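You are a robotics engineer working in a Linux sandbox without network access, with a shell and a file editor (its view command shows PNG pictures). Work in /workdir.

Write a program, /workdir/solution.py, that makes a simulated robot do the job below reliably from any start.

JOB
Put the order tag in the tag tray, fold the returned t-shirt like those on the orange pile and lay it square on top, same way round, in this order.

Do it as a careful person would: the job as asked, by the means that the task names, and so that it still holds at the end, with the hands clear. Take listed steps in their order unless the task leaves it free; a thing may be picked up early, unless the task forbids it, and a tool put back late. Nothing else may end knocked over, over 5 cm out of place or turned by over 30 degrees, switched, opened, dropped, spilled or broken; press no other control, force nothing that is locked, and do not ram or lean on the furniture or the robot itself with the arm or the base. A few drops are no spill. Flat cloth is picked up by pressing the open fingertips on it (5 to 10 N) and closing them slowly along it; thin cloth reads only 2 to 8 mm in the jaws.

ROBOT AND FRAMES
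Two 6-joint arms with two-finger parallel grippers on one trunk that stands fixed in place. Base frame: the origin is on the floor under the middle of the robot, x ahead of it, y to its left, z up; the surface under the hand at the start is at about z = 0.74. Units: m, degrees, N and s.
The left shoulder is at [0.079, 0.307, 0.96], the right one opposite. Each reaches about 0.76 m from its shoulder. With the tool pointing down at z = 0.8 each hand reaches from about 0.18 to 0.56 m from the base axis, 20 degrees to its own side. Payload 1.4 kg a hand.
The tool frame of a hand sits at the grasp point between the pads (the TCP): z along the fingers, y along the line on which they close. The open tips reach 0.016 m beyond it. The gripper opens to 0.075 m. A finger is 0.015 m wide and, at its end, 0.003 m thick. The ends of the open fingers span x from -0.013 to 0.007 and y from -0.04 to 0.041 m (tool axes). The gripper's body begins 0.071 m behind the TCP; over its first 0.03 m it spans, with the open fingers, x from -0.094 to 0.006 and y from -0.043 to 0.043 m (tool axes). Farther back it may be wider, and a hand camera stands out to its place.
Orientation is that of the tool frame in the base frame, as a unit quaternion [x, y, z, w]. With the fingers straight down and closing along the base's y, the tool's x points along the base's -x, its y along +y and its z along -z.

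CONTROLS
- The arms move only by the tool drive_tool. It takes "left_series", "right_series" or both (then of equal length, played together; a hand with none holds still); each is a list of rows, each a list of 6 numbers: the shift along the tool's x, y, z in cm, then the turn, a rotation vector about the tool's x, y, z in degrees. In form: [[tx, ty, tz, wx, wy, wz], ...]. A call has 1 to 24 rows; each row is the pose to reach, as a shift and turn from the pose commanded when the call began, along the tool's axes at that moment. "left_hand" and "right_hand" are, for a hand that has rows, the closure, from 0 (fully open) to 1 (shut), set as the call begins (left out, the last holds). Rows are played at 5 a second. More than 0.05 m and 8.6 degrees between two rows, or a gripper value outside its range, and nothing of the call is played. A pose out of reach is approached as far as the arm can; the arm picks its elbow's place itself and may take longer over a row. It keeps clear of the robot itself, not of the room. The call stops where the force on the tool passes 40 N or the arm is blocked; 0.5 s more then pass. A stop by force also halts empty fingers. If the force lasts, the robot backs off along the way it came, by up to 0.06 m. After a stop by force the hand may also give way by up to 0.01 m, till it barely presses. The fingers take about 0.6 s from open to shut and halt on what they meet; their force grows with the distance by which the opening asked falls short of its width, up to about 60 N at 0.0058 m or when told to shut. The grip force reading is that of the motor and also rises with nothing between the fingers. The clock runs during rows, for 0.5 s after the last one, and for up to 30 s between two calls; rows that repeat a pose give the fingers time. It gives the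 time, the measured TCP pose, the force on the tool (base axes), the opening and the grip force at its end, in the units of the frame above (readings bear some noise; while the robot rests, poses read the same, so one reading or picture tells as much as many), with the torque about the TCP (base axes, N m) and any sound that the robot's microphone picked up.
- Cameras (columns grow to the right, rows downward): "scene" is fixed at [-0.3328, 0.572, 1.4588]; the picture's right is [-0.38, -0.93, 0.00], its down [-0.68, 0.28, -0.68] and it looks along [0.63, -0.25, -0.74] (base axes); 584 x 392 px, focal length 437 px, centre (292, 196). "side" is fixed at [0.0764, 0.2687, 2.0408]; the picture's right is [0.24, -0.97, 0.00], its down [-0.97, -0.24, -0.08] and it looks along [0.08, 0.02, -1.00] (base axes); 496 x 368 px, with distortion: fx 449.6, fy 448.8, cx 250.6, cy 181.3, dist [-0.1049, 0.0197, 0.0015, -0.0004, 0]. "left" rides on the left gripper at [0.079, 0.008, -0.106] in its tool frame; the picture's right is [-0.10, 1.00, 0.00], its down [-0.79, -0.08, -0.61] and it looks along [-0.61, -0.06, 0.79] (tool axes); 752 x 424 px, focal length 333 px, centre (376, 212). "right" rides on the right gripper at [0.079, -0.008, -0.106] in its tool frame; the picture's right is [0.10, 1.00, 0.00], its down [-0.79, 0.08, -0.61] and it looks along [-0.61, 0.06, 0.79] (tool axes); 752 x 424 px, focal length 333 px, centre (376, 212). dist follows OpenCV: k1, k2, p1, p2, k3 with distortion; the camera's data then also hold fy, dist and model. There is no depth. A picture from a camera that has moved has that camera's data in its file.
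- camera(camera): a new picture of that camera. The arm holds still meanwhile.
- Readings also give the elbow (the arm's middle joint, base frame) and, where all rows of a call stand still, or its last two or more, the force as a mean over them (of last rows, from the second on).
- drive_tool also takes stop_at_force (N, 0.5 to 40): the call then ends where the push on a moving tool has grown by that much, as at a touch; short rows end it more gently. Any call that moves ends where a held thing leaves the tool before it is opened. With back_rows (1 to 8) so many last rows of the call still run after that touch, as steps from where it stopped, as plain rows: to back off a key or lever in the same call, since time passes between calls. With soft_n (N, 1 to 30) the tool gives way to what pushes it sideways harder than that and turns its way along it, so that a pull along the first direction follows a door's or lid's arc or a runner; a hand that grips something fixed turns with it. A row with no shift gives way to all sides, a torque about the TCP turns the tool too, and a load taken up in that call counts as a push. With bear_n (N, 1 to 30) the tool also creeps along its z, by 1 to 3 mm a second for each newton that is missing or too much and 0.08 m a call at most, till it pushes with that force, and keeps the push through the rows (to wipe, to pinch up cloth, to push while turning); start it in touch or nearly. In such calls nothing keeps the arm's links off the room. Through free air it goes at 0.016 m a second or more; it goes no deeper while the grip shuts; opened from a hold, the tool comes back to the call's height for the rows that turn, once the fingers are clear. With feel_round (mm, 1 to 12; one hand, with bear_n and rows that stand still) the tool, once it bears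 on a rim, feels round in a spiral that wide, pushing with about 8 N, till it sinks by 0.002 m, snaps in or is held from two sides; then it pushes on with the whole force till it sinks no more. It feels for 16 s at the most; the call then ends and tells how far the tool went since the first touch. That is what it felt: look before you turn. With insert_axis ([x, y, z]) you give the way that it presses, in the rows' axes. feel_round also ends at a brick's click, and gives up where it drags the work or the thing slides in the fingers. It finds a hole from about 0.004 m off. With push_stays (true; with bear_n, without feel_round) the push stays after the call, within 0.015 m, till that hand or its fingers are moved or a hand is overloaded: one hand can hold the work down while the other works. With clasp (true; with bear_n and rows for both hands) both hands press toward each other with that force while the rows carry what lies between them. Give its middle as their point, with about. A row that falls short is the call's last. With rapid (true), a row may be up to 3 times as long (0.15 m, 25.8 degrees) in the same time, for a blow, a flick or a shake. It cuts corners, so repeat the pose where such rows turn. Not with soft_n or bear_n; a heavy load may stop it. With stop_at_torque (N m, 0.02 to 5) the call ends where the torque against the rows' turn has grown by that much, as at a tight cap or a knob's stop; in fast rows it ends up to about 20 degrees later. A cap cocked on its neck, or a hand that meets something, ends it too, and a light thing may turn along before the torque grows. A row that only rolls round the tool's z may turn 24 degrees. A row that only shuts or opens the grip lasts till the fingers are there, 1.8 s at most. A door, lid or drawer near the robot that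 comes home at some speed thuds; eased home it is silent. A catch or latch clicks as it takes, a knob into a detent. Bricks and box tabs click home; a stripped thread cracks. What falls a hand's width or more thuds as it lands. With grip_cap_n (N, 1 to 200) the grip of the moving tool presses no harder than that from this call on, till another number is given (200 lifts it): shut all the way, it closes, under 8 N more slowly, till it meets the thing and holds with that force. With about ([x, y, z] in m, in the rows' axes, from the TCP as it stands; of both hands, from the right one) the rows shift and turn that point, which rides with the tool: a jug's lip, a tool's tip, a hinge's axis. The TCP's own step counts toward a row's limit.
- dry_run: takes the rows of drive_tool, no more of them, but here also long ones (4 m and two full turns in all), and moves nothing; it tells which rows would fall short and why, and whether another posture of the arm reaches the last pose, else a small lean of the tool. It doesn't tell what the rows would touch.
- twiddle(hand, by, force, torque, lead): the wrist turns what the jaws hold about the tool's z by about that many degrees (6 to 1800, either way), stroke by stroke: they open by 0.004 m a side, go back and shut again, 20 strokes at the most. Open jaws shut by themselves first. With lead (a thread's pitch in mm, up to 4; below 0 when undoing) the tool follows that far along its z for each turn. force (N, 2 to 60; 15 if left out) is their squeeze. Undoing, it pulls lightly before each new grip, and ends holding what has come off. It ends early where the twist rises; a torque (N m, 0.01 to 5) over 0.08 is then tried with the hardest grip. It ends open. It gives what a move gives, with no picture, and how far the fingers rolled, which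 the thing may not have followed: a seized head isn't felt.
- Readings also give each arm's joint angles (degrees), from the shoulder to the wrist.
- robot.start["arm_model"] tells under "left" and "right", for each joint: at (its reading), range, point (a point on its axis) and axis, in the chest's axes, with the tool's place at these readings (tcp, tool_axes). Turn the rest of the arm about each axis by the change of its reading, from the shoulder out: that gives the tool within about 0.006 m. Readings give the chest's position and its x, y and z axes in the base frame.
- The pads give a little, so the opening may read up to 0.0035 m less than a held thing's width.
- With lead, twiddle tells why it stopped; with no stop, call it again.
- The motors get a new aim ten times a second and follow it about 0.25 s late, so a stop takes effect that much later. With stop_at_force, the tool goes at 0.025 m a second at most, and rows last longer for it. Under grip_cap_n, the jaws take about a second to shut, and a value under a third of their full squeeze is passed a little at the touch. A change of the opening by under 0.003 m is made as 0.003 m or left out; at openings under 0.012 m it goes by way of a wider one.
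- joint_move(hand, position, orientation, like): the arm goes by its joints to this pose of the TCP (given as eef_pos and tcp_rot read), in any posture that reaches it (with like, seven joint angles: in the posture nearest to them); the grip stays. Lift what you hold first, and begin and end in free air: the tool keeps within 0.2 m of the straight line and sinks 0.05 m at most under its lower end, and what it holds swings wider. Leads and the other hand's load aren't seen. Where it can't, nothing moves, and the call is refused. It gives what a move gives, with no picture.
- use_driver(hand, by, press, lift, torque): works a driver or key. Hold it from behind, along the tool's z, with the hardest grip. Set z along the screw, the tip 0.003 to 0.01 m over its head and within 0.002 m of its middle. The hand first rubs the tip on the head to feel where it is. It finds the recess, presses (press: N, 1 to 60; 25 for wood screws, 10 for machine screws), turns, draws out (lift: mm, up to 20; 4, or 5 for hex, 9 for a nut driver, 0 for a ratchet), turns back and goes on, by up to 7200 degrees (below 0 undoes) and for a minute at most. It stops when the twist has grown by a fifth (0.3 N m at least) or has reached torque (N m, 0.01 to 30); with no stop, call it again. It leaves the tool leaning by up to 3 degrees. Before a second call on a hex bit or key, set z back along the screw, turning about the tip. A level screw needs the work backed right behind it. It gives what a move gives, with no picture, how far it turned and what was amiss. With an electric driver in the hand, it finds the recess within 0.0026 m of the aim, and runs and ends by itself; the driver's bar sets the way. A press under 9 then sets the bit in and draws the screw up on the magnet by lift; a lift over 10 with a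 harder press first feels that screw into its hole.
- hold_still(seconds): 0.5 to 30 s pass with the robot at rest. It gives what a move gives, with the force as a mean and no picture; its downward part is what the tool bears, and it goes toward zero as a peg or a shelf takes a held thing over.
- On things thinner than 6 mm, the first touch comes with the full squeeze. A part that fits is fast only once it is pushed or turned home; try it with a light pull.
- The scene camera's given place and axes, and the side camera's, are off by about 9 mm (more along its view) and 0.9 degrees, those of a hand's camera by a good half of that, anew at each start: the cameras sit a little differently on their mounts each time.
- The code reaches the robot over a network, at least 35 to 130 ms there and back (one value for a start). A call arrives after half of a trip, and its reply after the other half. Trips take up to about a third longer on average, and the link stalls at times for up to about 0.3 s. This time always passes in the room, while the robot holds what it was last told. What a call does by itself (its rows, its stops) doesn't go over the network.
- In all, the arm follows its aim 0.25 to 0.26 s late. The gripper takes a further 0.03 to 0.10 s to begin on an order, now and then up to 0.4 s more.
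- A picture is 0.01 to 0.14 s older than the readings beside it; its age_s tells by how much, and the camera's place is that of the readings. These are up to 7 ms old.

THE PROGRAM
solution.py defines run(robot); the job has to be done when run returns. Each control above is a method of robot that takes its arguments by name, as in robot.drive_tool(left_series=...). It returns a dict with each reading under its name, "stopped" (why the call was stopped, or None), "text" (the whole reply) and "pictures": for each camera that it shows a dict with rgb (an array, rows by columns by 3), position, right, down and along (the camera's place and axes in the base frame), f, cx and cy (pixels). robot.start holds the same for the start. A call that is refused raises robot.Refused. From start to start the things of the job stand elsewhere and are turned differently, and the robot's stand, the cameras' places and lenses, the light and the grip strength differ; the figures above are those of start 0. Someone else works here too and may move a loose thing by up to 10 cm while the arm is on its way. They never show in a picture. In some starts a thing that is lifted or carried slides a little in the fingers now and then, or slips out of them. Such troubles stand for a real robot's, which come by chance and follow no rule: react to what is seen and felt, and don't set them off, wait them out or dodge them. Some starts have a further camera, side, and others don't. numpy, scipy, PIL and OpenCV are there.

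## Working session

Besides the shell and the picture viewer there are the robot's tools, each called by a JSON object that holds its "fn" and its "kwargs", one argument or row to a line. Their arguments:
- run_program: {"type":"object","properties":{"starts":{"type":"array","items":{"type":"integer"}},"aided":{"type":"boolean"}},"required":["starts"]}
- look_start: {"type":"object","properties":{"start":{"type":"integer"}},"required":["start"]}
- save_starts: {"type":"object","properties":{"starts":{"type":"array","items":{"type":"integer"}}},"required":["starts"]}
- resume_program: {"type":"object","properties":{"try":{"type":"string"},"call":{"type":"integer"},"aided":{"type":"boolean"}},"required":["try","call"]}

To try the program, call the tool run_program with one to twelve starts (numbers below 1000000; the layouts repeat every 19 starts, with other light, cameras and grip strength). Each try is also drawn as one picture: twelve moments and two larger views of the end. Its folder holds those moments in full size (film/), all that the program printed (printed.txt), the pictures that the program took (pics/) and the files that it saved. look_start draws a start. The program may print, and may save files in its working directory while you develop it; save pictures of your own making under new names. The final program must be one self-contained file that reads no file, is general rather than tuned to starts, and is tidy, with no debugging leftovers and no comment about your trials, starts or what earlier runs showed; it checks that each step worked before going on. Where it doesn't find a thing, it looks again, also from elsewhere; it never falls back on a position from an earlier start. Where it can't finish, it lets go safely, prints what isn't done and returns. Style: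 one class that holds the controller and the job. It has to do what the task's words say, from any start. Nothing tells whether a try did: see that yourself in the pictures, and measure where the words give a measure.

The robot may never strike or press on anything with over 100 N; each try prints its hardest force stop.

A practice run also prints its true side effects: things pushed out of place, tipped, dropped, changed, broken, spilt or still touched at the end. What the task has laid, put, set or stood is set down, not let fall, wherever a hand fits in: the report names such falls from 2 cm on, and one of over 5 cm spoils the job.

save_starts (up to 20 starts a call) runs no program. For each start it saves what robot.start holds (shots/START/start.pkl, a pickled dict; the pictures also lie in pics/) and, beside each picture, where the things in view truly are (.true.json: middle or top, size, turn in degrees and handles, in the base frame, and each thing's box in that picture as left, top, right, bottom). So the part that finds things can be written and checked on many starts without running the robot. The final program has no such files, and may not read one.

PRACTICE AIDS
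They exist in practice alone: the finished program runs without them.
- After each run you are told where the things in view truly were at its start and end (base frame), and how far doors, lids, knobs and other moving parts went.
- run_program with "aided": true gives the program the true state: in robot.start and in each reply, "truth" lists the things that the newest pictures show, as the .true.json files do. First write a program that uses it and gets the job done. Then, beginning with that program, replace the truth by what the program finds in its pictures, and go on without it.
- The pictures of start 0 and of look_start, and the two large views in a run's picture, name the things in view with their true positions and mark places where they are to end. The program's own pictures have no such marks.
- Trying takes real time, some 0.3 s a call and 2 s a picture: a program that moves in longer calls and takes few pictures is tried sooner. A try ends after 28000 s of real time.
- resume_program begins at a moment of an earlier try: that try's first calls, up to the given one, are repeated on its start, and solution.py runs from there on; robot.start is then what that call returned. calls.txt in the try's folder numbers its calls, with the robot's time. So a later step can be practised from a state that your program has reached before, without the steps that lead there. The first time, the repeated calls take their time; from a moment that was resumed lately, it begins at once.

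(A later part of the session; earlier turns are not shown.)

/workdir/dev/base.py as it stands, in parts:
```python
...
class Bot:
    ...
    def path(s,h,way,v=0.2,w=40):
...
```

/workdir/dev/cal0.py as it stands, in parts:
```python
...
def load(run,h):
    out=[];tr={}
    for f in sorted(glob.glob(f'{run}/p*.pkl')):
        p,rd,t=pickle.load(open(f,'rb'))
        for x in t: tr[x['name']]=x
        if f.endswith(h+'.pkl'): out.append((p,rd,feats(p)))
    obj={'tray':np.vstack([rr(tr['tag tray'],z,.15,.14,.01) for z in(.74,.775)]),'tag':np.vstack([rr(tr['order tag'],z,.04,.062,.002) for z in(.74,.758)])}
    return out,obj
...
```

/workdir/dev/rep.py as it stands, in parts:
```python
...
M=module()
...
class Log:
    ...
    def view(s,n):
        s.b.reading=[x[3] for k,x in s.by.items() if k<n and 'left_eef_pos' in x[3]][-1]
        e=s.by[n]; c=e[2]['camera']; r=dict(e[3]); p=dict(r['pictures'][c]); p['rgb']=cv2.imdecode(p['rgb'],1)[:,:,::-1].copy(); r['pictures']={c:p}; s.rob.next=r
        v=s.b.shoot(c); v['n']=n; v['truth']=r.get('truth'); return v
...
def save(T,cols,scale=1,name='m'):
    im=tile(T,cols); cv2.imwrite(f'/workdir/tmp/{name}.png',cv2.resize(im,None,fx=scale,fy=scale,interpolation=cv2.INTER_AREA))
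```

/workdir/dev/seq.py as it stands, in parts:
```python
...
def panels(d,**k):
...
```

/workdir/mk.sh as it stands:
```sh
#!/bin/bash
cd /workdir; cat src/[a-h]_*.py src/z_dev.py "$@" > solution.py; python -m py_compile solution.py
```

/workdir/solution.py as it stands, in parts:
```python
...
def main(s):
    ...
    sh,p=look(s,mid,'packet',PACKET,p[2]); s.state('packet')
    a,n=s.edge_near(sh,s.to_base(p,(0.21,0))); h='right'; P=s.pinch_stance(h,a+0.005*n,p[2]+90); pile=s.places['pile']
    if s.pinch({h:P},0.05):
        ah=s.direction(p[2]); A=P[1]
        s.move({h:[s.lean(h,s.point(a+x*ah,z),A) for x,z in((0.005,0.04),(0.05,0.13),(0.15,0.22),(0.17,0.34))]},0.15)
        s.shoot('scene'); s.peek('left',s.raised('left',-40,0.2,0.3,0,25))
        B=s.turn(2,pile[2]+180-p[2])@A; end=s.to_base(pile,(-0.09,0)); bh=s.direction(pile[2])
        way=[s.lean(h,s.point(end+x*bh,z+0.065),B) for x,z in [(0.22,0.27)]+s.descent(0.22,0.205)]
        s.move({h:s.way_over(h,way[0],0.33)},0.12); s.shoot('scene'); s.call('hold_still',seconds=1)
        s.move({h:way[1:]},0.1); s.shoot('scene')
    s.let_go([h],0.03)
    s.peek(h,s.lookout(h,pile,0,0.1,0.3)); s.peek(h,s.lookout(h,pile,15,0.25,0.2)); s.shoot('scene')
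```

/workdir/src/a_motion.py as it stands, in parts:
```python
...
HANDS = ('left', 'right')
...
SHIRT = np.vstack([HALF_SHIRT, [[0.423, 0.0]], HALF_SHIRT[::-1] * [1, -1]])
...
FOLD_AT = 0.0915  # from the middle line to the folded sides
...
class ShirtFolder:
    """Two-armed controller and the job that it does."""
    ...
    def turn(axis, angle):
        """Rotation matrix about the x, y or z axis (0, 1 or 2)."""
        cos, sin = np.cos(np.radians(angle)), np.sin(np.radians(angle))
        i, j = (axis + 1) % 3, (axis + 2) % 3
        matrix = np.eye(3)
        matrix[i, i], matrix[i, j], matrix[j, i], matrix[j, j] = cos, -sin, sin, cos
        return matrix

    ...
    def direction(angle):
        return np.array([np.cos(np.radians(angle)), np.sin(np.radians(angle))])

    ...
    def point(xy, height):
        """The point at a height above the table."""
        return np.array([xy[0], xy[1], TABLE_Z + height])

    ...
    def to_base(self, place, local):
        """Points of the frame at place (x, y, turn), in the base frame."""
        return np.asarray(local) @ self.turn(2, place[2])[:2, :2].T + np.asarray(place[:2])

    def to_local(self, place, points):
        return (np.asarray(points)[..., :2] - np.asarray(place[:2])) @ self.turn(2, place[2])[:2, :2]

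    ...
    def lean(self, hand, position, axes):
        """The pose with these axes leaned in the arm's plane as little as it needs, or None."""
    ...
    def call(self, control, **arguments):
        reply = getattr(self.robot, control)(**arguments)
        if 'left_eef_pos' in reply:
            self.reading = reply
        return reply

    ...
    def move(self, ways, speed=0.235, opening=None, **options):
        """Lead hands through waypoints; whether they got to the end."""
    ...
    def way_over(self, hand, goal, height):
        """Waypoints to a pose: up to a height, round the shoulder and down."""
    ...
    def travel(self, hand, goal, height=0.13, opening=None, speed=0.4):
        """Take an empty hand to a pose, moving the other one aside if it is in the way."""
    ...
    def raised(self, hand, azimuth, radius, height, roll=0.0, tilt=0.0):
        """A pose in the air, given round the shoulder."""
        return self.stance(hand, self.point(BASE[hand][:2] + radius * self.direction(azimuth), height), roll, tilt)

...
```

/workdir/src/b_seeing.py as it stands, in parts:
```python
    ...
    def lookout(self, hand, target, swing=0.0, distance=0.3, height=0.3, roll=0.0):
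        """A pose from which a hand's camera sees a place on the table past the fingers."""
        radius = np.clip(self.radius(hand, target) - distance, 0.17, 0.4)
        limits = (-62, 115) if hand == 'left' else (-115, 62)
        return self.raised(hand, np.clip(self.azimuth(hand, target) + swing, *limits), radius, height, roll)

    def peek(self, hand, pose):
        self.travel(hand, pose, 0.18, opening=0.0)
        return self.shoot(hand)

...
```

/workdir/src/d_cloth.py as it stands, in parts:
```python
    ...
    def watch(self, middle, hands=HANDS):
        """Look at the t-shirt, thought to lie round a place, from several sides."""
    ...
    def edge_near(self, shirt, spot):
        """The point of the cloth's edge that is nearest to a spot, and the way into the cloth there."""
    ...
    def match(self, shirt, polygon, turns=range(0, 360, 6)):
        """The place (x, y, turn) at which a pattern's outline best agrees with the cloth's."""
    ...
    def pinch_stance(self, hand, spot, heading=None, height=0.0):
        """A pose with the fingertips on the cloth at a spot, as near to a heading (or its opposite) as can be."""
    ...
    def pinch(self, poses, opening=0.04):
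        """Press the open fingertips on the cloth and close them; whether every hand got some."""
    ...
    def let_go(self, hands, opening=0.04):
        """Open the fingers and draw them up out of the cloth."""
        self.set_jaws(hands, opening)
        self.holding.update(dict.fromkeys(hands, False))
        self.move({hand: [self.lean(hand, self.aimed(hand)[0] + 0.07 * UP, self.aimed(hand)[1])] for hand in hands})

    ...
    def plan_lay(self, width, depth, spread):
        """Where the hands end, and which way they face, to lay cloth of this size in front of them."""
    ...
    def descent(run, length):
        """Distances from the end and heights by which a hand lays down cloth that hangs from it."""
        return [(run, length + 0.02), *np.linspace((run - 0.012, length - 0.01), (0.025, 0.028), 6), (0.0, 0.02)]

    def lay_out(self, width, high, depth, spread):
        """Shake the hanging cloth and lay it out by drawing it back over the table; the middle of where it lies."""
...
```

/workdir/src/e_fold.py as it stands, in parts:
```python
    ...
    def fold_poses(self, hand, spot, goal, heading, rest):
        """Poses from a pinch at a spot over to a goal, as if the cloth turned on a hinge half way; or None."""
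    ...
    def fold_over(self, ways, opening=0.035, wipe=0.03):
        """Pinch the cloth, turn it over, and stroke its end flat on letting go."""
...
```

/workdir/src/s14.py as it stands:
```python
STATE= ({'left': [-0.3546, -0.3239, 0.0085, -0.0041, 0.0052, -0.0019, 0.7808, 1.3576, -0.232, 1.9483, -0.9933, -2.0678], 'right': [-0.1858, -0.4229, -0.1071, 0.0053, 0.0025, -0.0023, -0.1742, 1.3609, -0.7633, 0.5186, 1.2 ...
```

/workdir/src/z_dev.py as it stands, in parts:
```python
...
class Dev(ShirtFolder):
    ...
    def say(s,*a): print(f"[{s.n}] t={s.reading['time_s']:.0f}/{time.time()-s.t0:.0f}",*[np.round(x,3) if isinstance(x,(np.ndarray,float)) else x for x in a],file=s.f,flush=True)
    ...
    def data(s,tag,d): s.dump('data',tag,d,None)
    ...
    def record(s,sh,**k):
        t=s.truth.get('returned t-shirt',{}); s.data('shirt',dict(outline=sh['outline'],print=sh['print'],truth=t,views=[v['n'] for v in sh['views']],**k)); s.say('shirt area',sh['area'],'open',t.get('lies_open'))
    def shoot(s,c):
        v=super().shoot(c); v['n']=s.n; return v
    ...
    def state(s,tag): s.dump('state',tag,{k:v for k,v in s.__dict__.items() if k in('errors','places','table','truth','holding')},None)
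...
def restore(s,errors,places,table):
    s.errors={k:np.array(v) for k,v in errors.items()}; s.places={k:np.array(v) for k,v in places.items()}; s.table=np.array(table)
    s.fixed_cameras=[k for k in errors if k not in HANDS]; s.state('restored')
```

View /workdir/tmp/m.png

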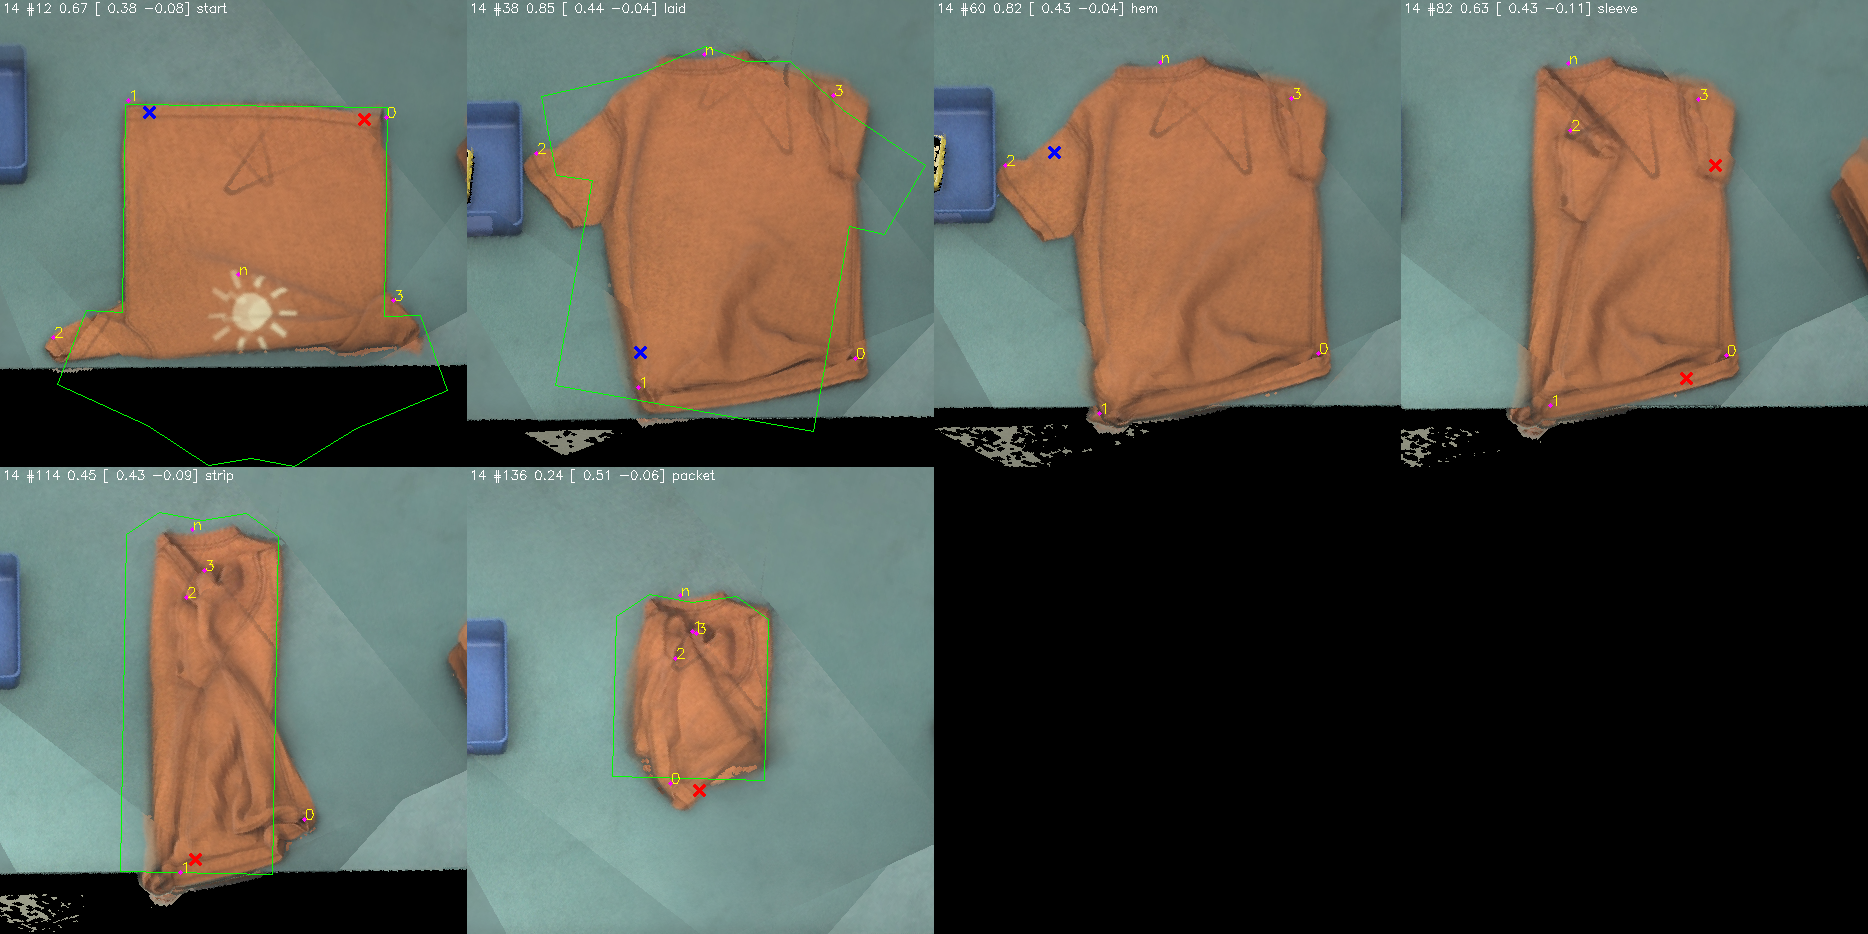

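```bash
cd /workdir; export OMP_NUM_THREADS=1; python - <<'E'
import sys; sys.path.insert(0,'dev')
from rep import *
L=Log('runs/015_start14',-1); b=L.b
for n in range(18,28):
    e=L.by[n]; k=e[2]
    if 'left_series' not in k: continue
    print(n,e[3]['time_s'],len(k['left_series']),np.array(e[3]['left_eef_pos']),np.array(e[3]['right_eef_pos']),e[3]['left_grip_width'],e[3]['right_grip_width'],e[3]['stopped'])
    if n in(23,24):
      for h in M.HANDS:
        rows=np.array(k[h+'_series']); p,A=L.by[n-1][4][h]
        print(np.array([p+A@r[:3]/100-[0,0,.74] for r in rows])[::2].T)
print(b.plan_lay(0.282,0.425,0.42))
E
ls runs/015_start14/film runs/015_start14/pics | tr '\n' ' ' | cut -c1-400
```

```text
18 252.9 1 [0.534 0.011 0.763] [ 0.522 -0.235  0.757] 0.0029 0.0022 None
19 256.6 15 [0.454 0.021 1.285] [ 0.454 -0.219  1.273] 0.0025 0.0022 None
20 257.5 1 [0.454 0.037 1.287] [ 0.455 -0.233  1.272] 0.0025 0.0022 None
21 258.4 1 [0.452 0.049 1.286] [ 0.455 -0.244  1.276] 0.0025 0.0022 None
22 260.8 6 [0.453 0.042 1.286] [ 0.455 -0.236  1.273] 0.0025 0.0022 None
23 266.3 24 [0.427 0.036 0.905] [ 0.454 -0.225  0.901] 0.0025 0.0018 None
[[0.492 0.566 0.64  0.714 0.716 0.706 0.664 0.623 0.581 0.538 0.495 0.452]
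 [0.049 0.062 0.074 0.087 0.086 0.084 0.078 0.072 0.066 0.06  0.054 0.048]
 [0.542 0.532 0.523 0.513 0.468 0.437 0.397 0.356 0.315 0.274 0.233 0.192]]
[[ 0.498  0.583  0.668  0.754  0.755  0.744  0.7    0.657  0.614  0.571  0.528  0.484]
 [-0.232 -0.218 -0.203 -0.189 -0.189 -0.19  -0.196 -0.202 -0.208 -0.214 -0.219 -0.225]
 [ 0.531  0.521  0.511  0.502  0.457  0.427  0.387  0.348  0.308  0.268  0.229  0.189]]
24 268.5 8 [0.255 0.01  0.761] [ 0.287 -0.245  0.762] 0.0022 0.0018 None
[[0.394 0.336 0.277 0.26 ]
 [0.04  0.031 0.022 0.02 ]
 [0.139 0.086 0.033 0.026]]
[[ 0.426  0.368  0.31   0.293]
 [-0.233 -0.241 -0.249 -0.251]
 [ 0.136  0.084  0.032  0.026]]
25 270.4 1 [0.253 0.014 0.767] [ 0.287 -0.247  0.762] 0.04 0.04 None
26 271.6 2 [0.249 0.022 0.83 ] [ 0.283 -0.249  0.832] 0.0403 0.04 None
27 273.7 7 [0.177 0.136 1.039] [ 0.283 -0.249  0.832] 0.0 0.04 None
(array([ 0.265, -0.11 ]), np.float64(7.5))
runs/015_start14/film: 00_0s.png 01_26s.png 02_48s.png 03_87s.png 04_113s.png 05_144s.png 06_183s.png 07_231s.png 08_285s.png 09_379s.png 10_434s.png 11_455s.png  runs/015_start14/pics: 195_side.json 195_side.png 198_left.json 198_left.png 200_left.json 200_left.png 203_right.json 203_right.png 205_right.json 205_right.png 207_scene.json 207_scene.png 208_side.json 208_side.png 226_left.json 226_l
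```

View /workdir/runs/015_start14/film.png

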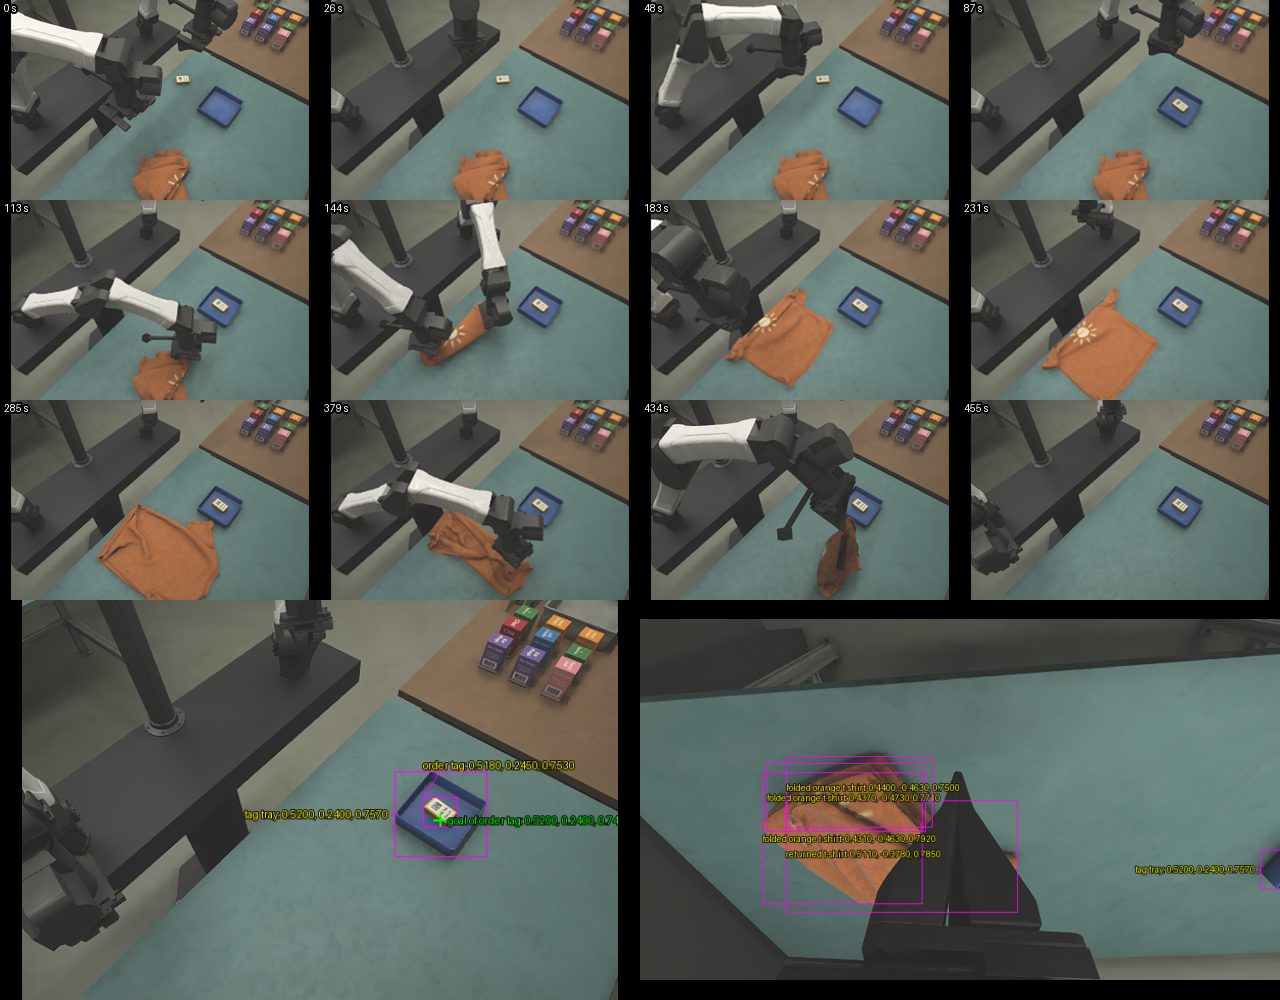

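```bash
cd /workdir; export OMP_NUM_THREADS=1; cat > src/x3.py <<'E'
def look(s,mid,tag,poly=None,turn=None):
    sh=ShirtFolder.watch(s,mid); p=s.match(sh,poly,*([] if turn is None else [turn+np.arange(-12,13,4)])) if poly is not None else None
    s.record(sh,tag=tag,model=s.to_base(p,poly) if poly is not None else None); return sh,p
def main(s):
    restore(s,*STATE); s.holding=dict.fromkeys(HANDS,True)
    mid=s.lay_out(0.292,np.array([0.46,-0.1]),0.425,0.42)
    sh,p=look(s,mid,'laid',SHIRT,0); s.say('place',p); mid=sh['middle']; s.state('laid')
    u0=np.percentile(s.to_local(p,sh['points'])[:,0],0.5); s.say(u0)
    def way(hand,side,u,v,rest):
        a,n=s.edge_near(sh,s.to_base(p,(u,side*v))); a=a+0.016*n
        g=s.to_base(p,(u,side*(2*FOLD_AT-(v-0.016-0.0175)+0.004)))
        return s.fold_poses(hand,a,g,p[2],rest)
    for hand,side in(('left',1),('right',-1)):
        s.fold_over({hand:way(hand,side,u0+0.035,0.157,0.014)}); sh,_=look(s,mid,'hem')
        s.fold_over({hand:way(hand,side,0.29,0.217,0.012 if side==1 else 0.02)}); sh,_=look(s,mid,'sleeve')
    s.state('strip')
E
./mk.sh src/s14.py src/x3.py
```

```text
(no output)
```

{"fn": "resume_program", "kwargs": {
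  "try": "013_start14",
  "call": 174,
  "aided": true
}}

```text
start 14: the program ran to its end; ended at 400 s after 105 calls; force stops 0; side effects: none; picture: runs/016_start14/film.png
truly, at the start (base frame, m): order tag middle [0.307, 0.264, 0.749], turned -46.0 degrees; tray top [0.52, 0.24, 0.744], turned -90.0 degrees; returned t-shirt middle [0.52, -0.15, 0.762], its own corners (two of the hem, then the upper outer ends) [[0.465, -0.158, 0.743], [0.525, -0.146, 0.742], [0.533, -0.219, 0.741], [0.51, -0.027, 0.741]], the middle of its top edge [0.574, -0.13, 0.742], 22% lying open; tag tray middle [0.52, 0.24, 0.757], turned -90.0 degrees; folded orange t-shirt middle [0.431, -0.463, 0.792], turned -66.0 degrees; folded orange t-shirt middle [0.437, -0.473, 0.771], turned -65.0 degrees; folded orange t-shirt middle [0.44, -0.463, 0.75], turned -68.0 degrees
truly, at the end (base frame, m): order tag middle [0.518, 0.245, 0.753], turned -96.0 degrees; tray top [0.52, 0.24, 0.744], turned -90.0 degrees; returned t-shirt middle [0.437, -0.092, 0.749], its own corners (two of the hem, then the upper outer ends) [[0.279, -0.126, 0.762], [0.281, -0.048, 0.758], [0.521, -0.099, 0.762], [0.505, -0.104, 0.772]], the middle of its top edge [0.635, -0.082, 0.742], 54% lying open; folded orange t-shirt middle [0.431, -0.463, 0.792], turned -66.0 degrees; folded orange t-shirt middle [0.437, -0.473, 0.771], turned -65.0 degrees; folded orange t-shirt middle [0.44, -0.463, 0.75], turned -68.0 degrees; ear plug box middle [0.38, 0.773, 0.783], turned -88.0 degrees
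```

```bash
cd /workdir; export OMP_NUM_THREADS=1; cat runs/016_start14/trace.txt | cut -c1-170; cd dev; python seq.py 016 14 None 0.0013 0.5
```

```text
[17] t=274/54 shirt area 0.132 open 0.86
[17] t=274/54 place [ 0.208 -0.087  0.403]
[17] t=274/54 0.037
[22] t=282/65 pinch left [0.278 0.058] miss [ 0. -3.  1.] tilt 0 w 0.002 F [-0.2, 0.8, 8.4]
[39] t=302/91 shirt area 0.127 open 0.84
[44] t=314/120 pinch left [0.505 0.119] miss [-1. -0. -6.] tilt 2 w 0.003 F [0.1, -0.2, 7.2]
[61] t=335/155 shirt area 0.103 open 0.69
[66] t=342/167 pinch right [ 0.283 -0.227] miss [-2.  3.  1.] tilt 0 w 0.003 F [1.3, 0.5, 8.2]
[83] t=367/209 shirt area 0.094 open 0.62
[88] t=378/232 pinch right [ 0.508 -0.286] miss [ 0. -1. -5.] tilt 0 w 0.003 F [1.7, 0.1, 7.0]
[105] t=399/263 shirt area 0.08 open 0.54
[105] t=399/263 end
```

View /workdir/tmp/m.png

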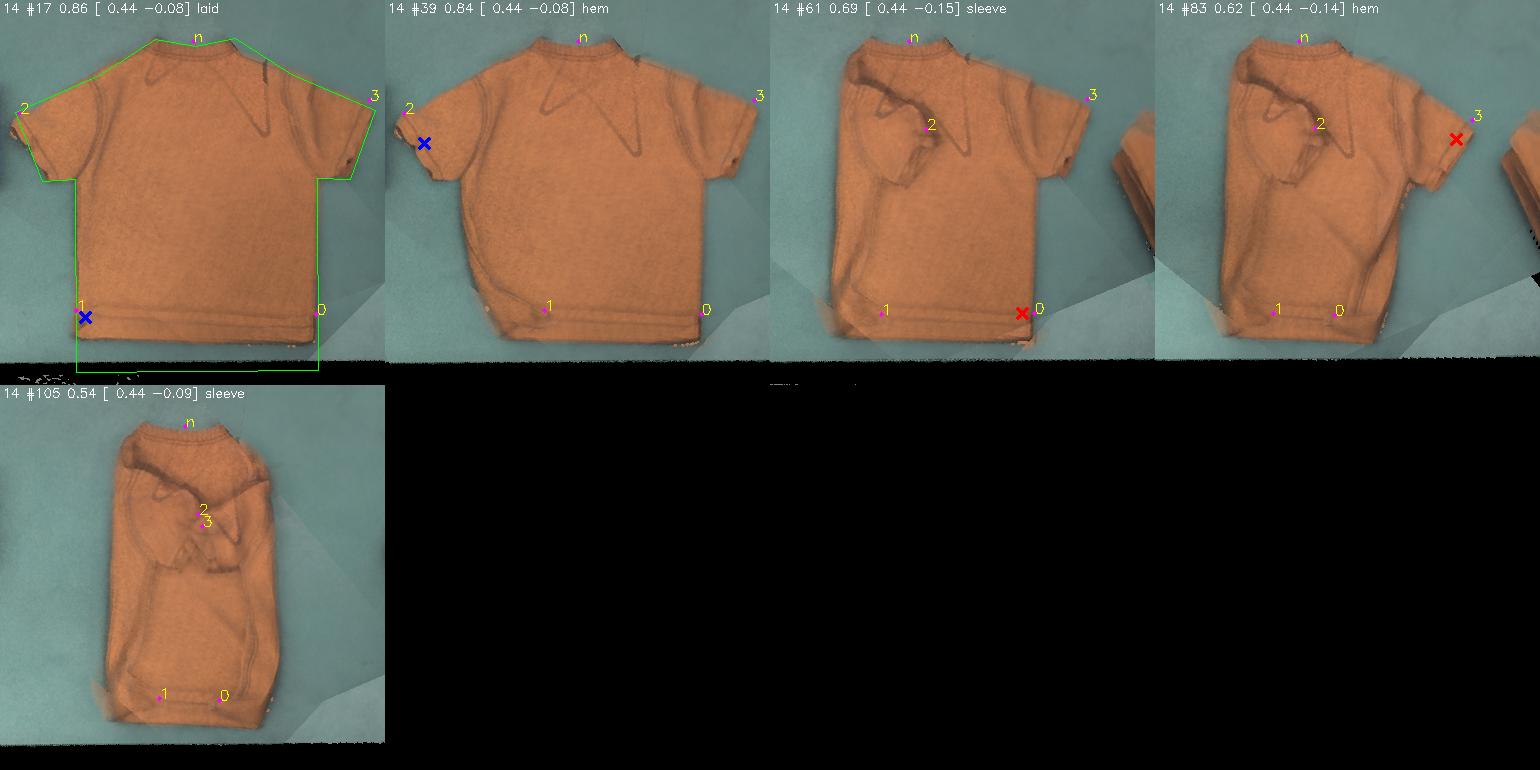

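```bash
cd /workdir; export OMP_NUM_THREADS=1; tail -1 runs/016_start14/calls.txt; cat > src/x4.py <<'E'
def look(s,mid,tag,poly=None,turn=None):
    sh=ShirtFolder.watch(s,mid); p=s.match(sh,poly,*([] if turn is None else [turn+np.arange(-12,13,4)])) if poly is not None else None
    s.record(sh,tag=tag,model=s.to_base(p,poly) if poly is not None else None); return sh,p
def snap(s,*c): s.data('snap',[s.shoot(x)['n'] for x in c])
def main(s):
    restore(s,*STATE); mid=np.array([0.44,-0.09]); p=(0.208,-0.092,0.0)
    a=np.array([0.243,-0.088]); n=np.array([1.,0])
    W=s.fold_poses('right',a+0.016*n,s.to_base(p,(0.345,0)),p[2]+90,0.025)
    s.fold_over({'right':W})
    sh,_=look(s,mid,'packet'); s.state('packet')
    a,n=s.edge_near(sh,s.to_base(p,(0.19,0))); h='right'; P=s.pinch_stance(h,a+0.005*n,p[2]+90); pile=s.places['pile']
    s.travel('left',s.raised('left',-25,0.2,0.12,-40,25))
    if s.pinch({h:P},0.05):
        snap(s,'left')
        ah=s.direction(p[2]); A=P[1]
        s.move({h:[s.lean(h,s.point(a+x*ah,z),A) for x,z in((0.005,0.04),(0.05,0.13))]},0.12); snap(s,'left')
        s.move({h:[s.lean(h,s.point(a+x*ah,z),A) for x,z in((0.15,0.22),(0.17,0.34))]},0.12)
        s.travel('left',s.raised('left',-40,0.25,0.25,0,45)); snap(s,'left','scene')
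        B=s.turn(2,pile[2]+180-p[2])@A; end=s.to_base(pile,(-0.09,0)); bh=s.direction(pile[2])
        way=[s.lean(h,s.point(end+x*bh,z+0.065),B) for x,z in [(0.22,0.27)]+s.descent(0.22,0.205)]
        s.move({h:s.way_over(h,way[0],0.33)},0.12); s.call('hold_still',seconds=1); snap(s,'left','scene')
        s.move({h:way[1:]},0.1); snap(s,h)
    s.let_go([h],0.03)
    s.data('snap',[s.peek(h,s.lookout(h,pile,0,0.1,0.3))['n'],s.peek(h,s.lookout(h,pile,15,0.25,0.2))['n']])
E
./mk.sh src/s14.py src/x4.py; cat > dev/snap.py <<'E'
from rep import *
from seq import panels
d='/workdir/runs/'+sys.argv[1]; L=Log(d,-1); N=[n for _,t,x in L.data if t=='snap' for n in x]
T=[cv2.putText(np.ascontiguousarray(L.view(n)['rgb'][:,:,::-1]),str(n),(5,20),0,.7,(0,255,255),2) for n in N]
T=[cv2.resize(t,None,fx=360/t.shape[0],fy=360/t.shape[0],interpolation=cv2.INTER_AREA) for t in T]
save([f() for f in panels(d,res=0.001,size=0.36)]+T,3)
E
```

```text
279 399.5 s camera
```

{"fn": "resume_program", "kwargs": {
  "try": "016_start14",
  "call": 279,
  "aided": true
}}

```text
start 14: the program ran to its end; ended at 467 s after 47 calls; force stops 0; side effects: none; picture: runs/017_start14/film.png
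truly, at the start (base frame, m): order tag middle [0.307, 0.264, 0.749], turned -46.0 degrees; tray top [0.52, 0.24, 0.744], turned -90.0 degrees; returned t-shirt middle [0.52, -0.15, 0.762], its own corners (two of the hem, then the upper outer ends) [[0.465, -0.158, 0.743], [0.525, -0.146, 0.742], [0.533, -0.219, 0.741], [0.51, -0.027, 0.741]], the middle of its top edge [0.574, -0.13, 0.742], 22% lying open; tag tray middle [0.52, 0.24, 0.757], turned -90.0 degrees; folded orange t-shirt middle [0.431, -0.463, 0.792], turned -66.0 degrees; folded orange t-shirt middle [0.437, -0.473, 0.771], turned -65.0 degrees; folded orange t-shirt middle [0.44, -0.463, 0.75], turned -68.0 degrees
truly, at the end (base frame, m): order tag middle [0.518, 0.245, 0.753], turned -96.0 degrees; tray top [0.52, 0.24, 0.744], turned -90.0 degrees; returned t-shirt middle [0.441, -0.448, 0.821], its own corners (two of the hem, then the upper outer ends) [[0.537, -0.395, 0.8], [0.558, -0.48, 0.838], [0.472, -0.463, 0.813], [0.488, -0.329, 0.746]], the middle of its top edge [0.525, -0.472, 0.804], 25% lying open; folded orange t-shirt middle [0.431, -0.463, 0.792], turned -66.0 degrees; folded orange t-shirt middle [0.437, -0.473, 0.771], turned -65.0 degrees; folded orange t-shirt middle [0.44, -0.463, 0.75], turned -68.0 degrees; tag tray middle [0.52, 0.24, 0.757], turned -90.0 degrees
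```

```bash
cd /workdir; export OMP_NUM_THREADS=1; cat runs/017_start14/trace.txt | cut -c1-170; cd dev; python snap.py 017_start14
```

```text
[5] t=407/15 pinch right [ 0.259 -0.088] miss [ 4. -1.  1.] tilt 0 w 0.003 F [0.3, 0.1, 7.3]
[22] t=430/64 shirt area 0.043 open 0.29
[28] t=441/89 pinch right [ 0.415 -0.092] miss [ 6.  0. -1.] tilt 0 w 0.003 F [0.7, 2.8, 7.2]
[47] t=467/192 end
```

View /workdir/tmp/m.png

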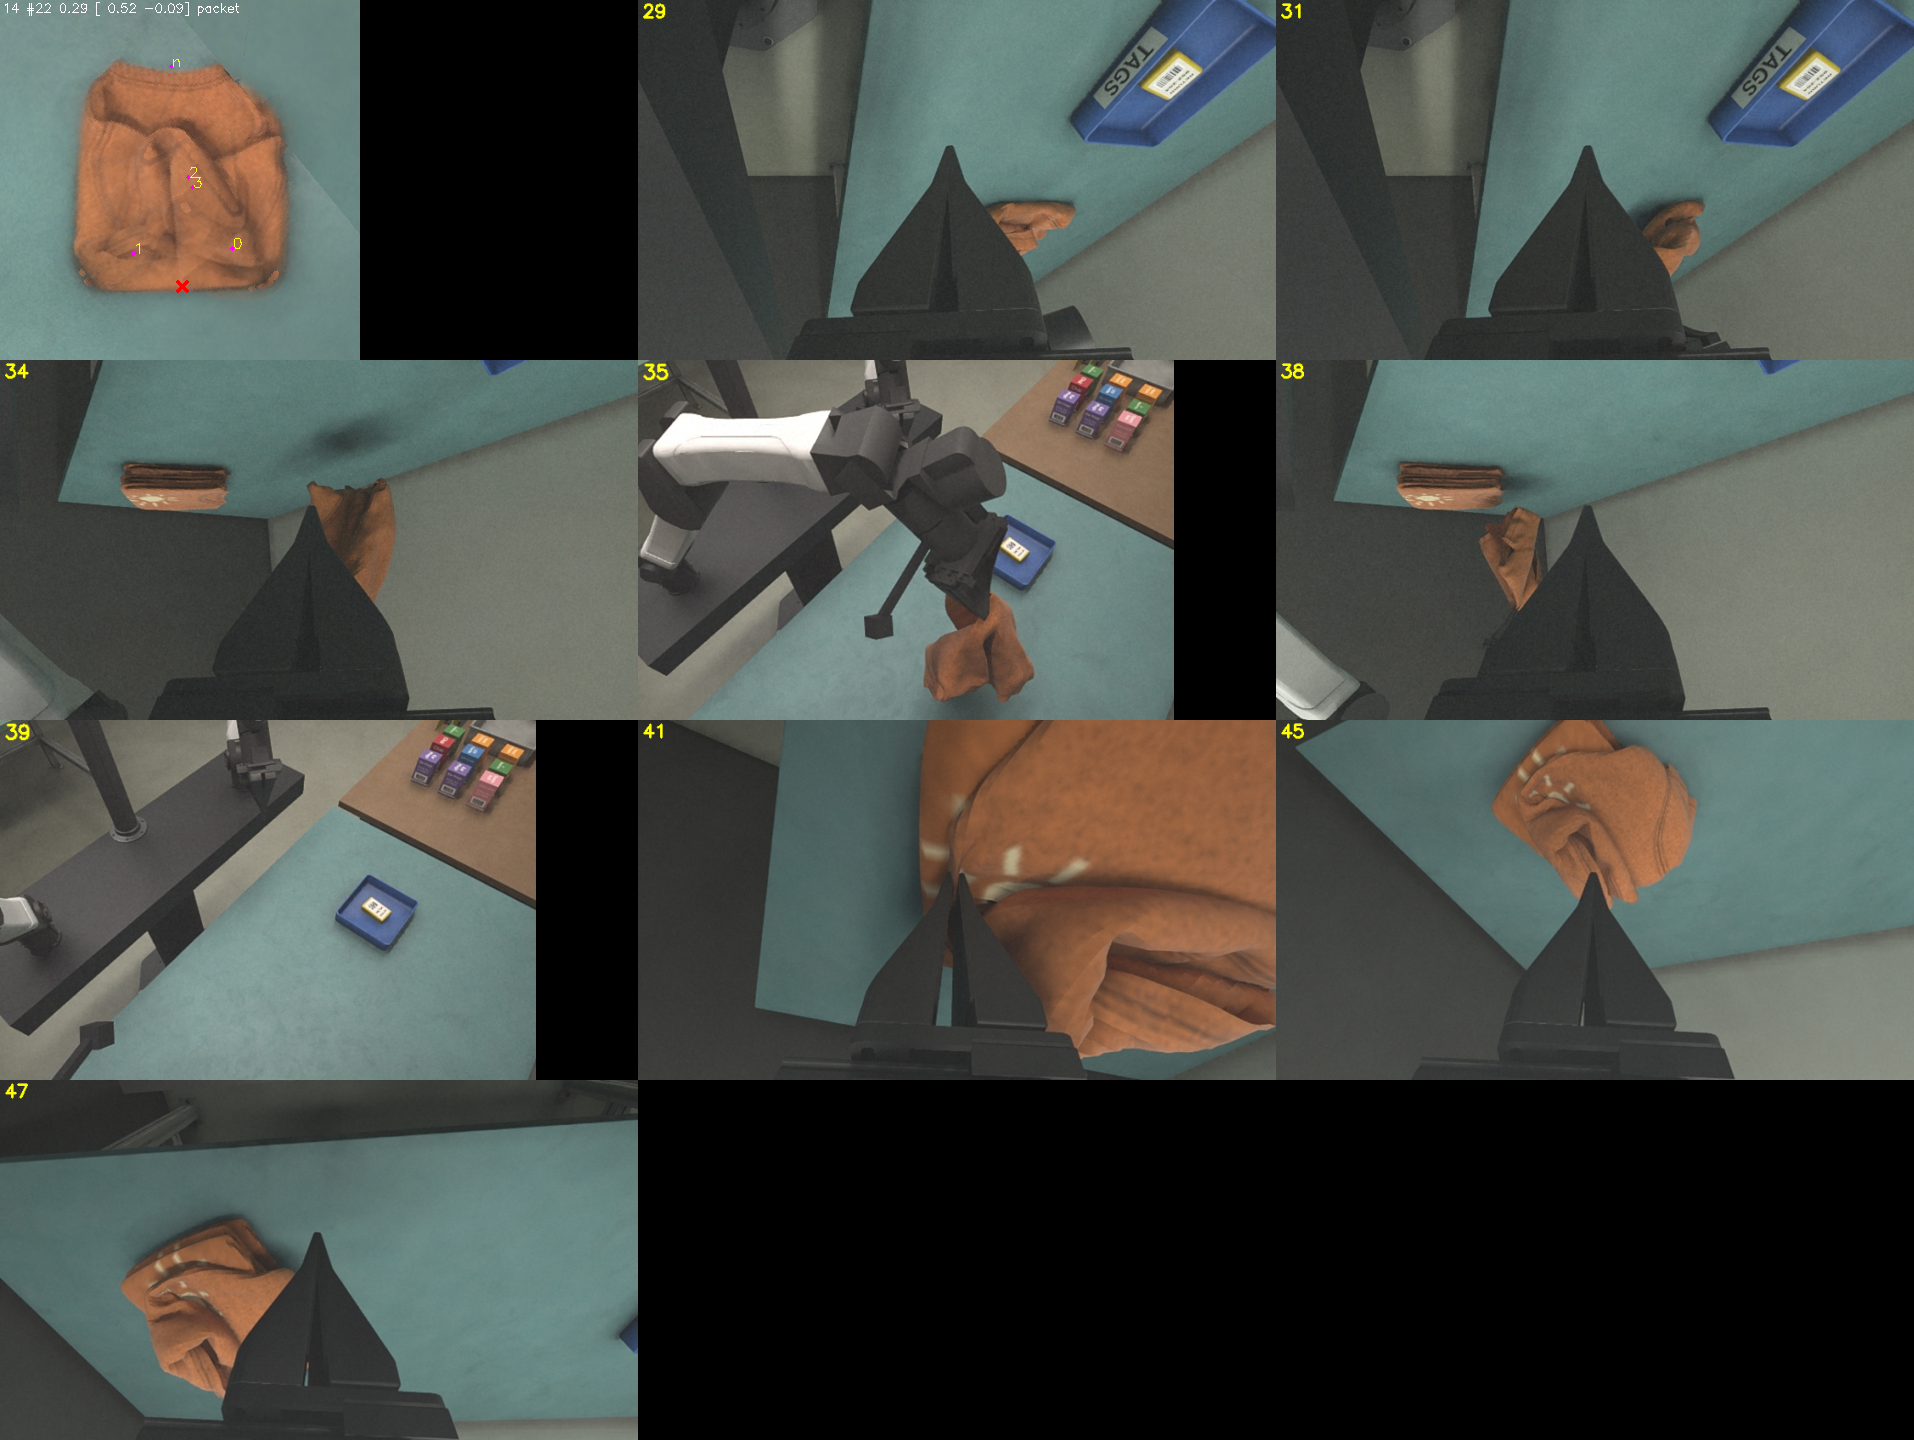

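```bash
cd /workdir; export OMP_NUM_THREADS=1; ls shots | tr '\n' ' '; python - <<'E'
import json,glob,numpy as np
for s in range(19):
    T={}
    for f in glob.glob(f'shots/{s}/pics/*.true.json'):
        j=json.load(open(f)); j=j if isinstance(j,list) else j.get('things',j)
        for t in j:
            if t['name'].startswith('folded') and t['centre'][2]<0.785: continue
            T[t['name']]=t
    p=T.get('folded orange t-shirt'); tr=T.get('tag tray') or T.get('tray')
    if not p: print(s,'none',list(T)); continue
    c=np.array(p['centre'][:2]); y=np.radians(p['yaw']+90); R=np.array([[np.cos(y),-np.sin(y)],[np.sin(y),np.cos(y)]])
    d=lambda b,q:round(float(np.linalg.norm(c+R@q-b)),2)
    print(s,c,p['yaw']+90,p['size'],'tray',tr and tr['centre'][:2],'L',d([.06,.3],[-.095,.075]),d([.06,.3],[.11,.075]),'R',d([.06,-.3],[-.095,-.075]),d([.06,-.3],[.11,-.075]))
E
```

```text
0 1 10 11 12 13 14 15 16 17 18 2 3 4 5 6 7 8 9 0 [0.654 0.029] 21.0 [0.189, 0.229, 0.021] tray [0.163, 0.573] L 0.53 0.69 R 0.58 0.78
1 [ 0.177 -0.623] -12.0 [0.189, 0.229, 0.021] tray [0.6, -0.139] L 0.83 0.9 R 0.38 0.47
2 none ['order tag', 'tray', 'returned t-shirt', 'tag tray']
3 none ['order tag', 'tray', 'returned t-shirt', 'tag tray']
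4 none ['order tag', 'tray', 'returned t-shirt', 'tag tray']
5 [ 0.497 -0.552] -16.0 [0.189, 0.229, 0.021] tray [0.406, 0.225] L 0.84 0.99 R 0.44 0.63
6 none ['order tag', 'tray', 'returned t-shirt', 'tag tray']
7 [0.661 0.065] 77.0 [0.189, 0.229, 0.021] tray [0.163, 0.573] L 0.59 0.56 R 0.7 0.83
8 [ 0.457 -0.297] -30.0 [0.189, 0.229, 0.021] tray [0.456, 0.311] L 0.6 0.79 R 0.28 0.47
9 none ['order tag', 'tray', 'returned t-shirt', 'tag tray']
10 [ 0.549 -0.314] 27.0 [0.189, 0.229, 0.021] tray [0.52, 0.34] L 0.7 0.74 R 0.46 0.62
11 none ['order tag', 'tray', 'returned t-shirt', 'tag tray']
12 none ['order tag', 'tray', 'returned t-shirt', 'tag tray']
13 none ['order tag', 'tray', 'returned t-shirt', 'ear plug box', 'tag tray']
14 [ 0.431 -0.463] 24.0 [0.189, 0.229, 0.021] tray [0.52, 0.24] L 0.78 0.79 R 0.41 0.54
15 none ['order tag', 'tray', 'returned t-shirt', 'ear plug box', 'tag tray', 'gauze box', 'loose tea box']
16 [ 0.461 -0.491] 21.0 [0.189, 0.229, 0.021] tray [0.52, 0.24] L 0.81 0.83 R 0.45 0.57
17 none ['order tag', 'tray', 'returned t-shirt', 'tag tray']
18 none ['order tag', 'tray', 'returned t-shirt', 'tag tray']
```

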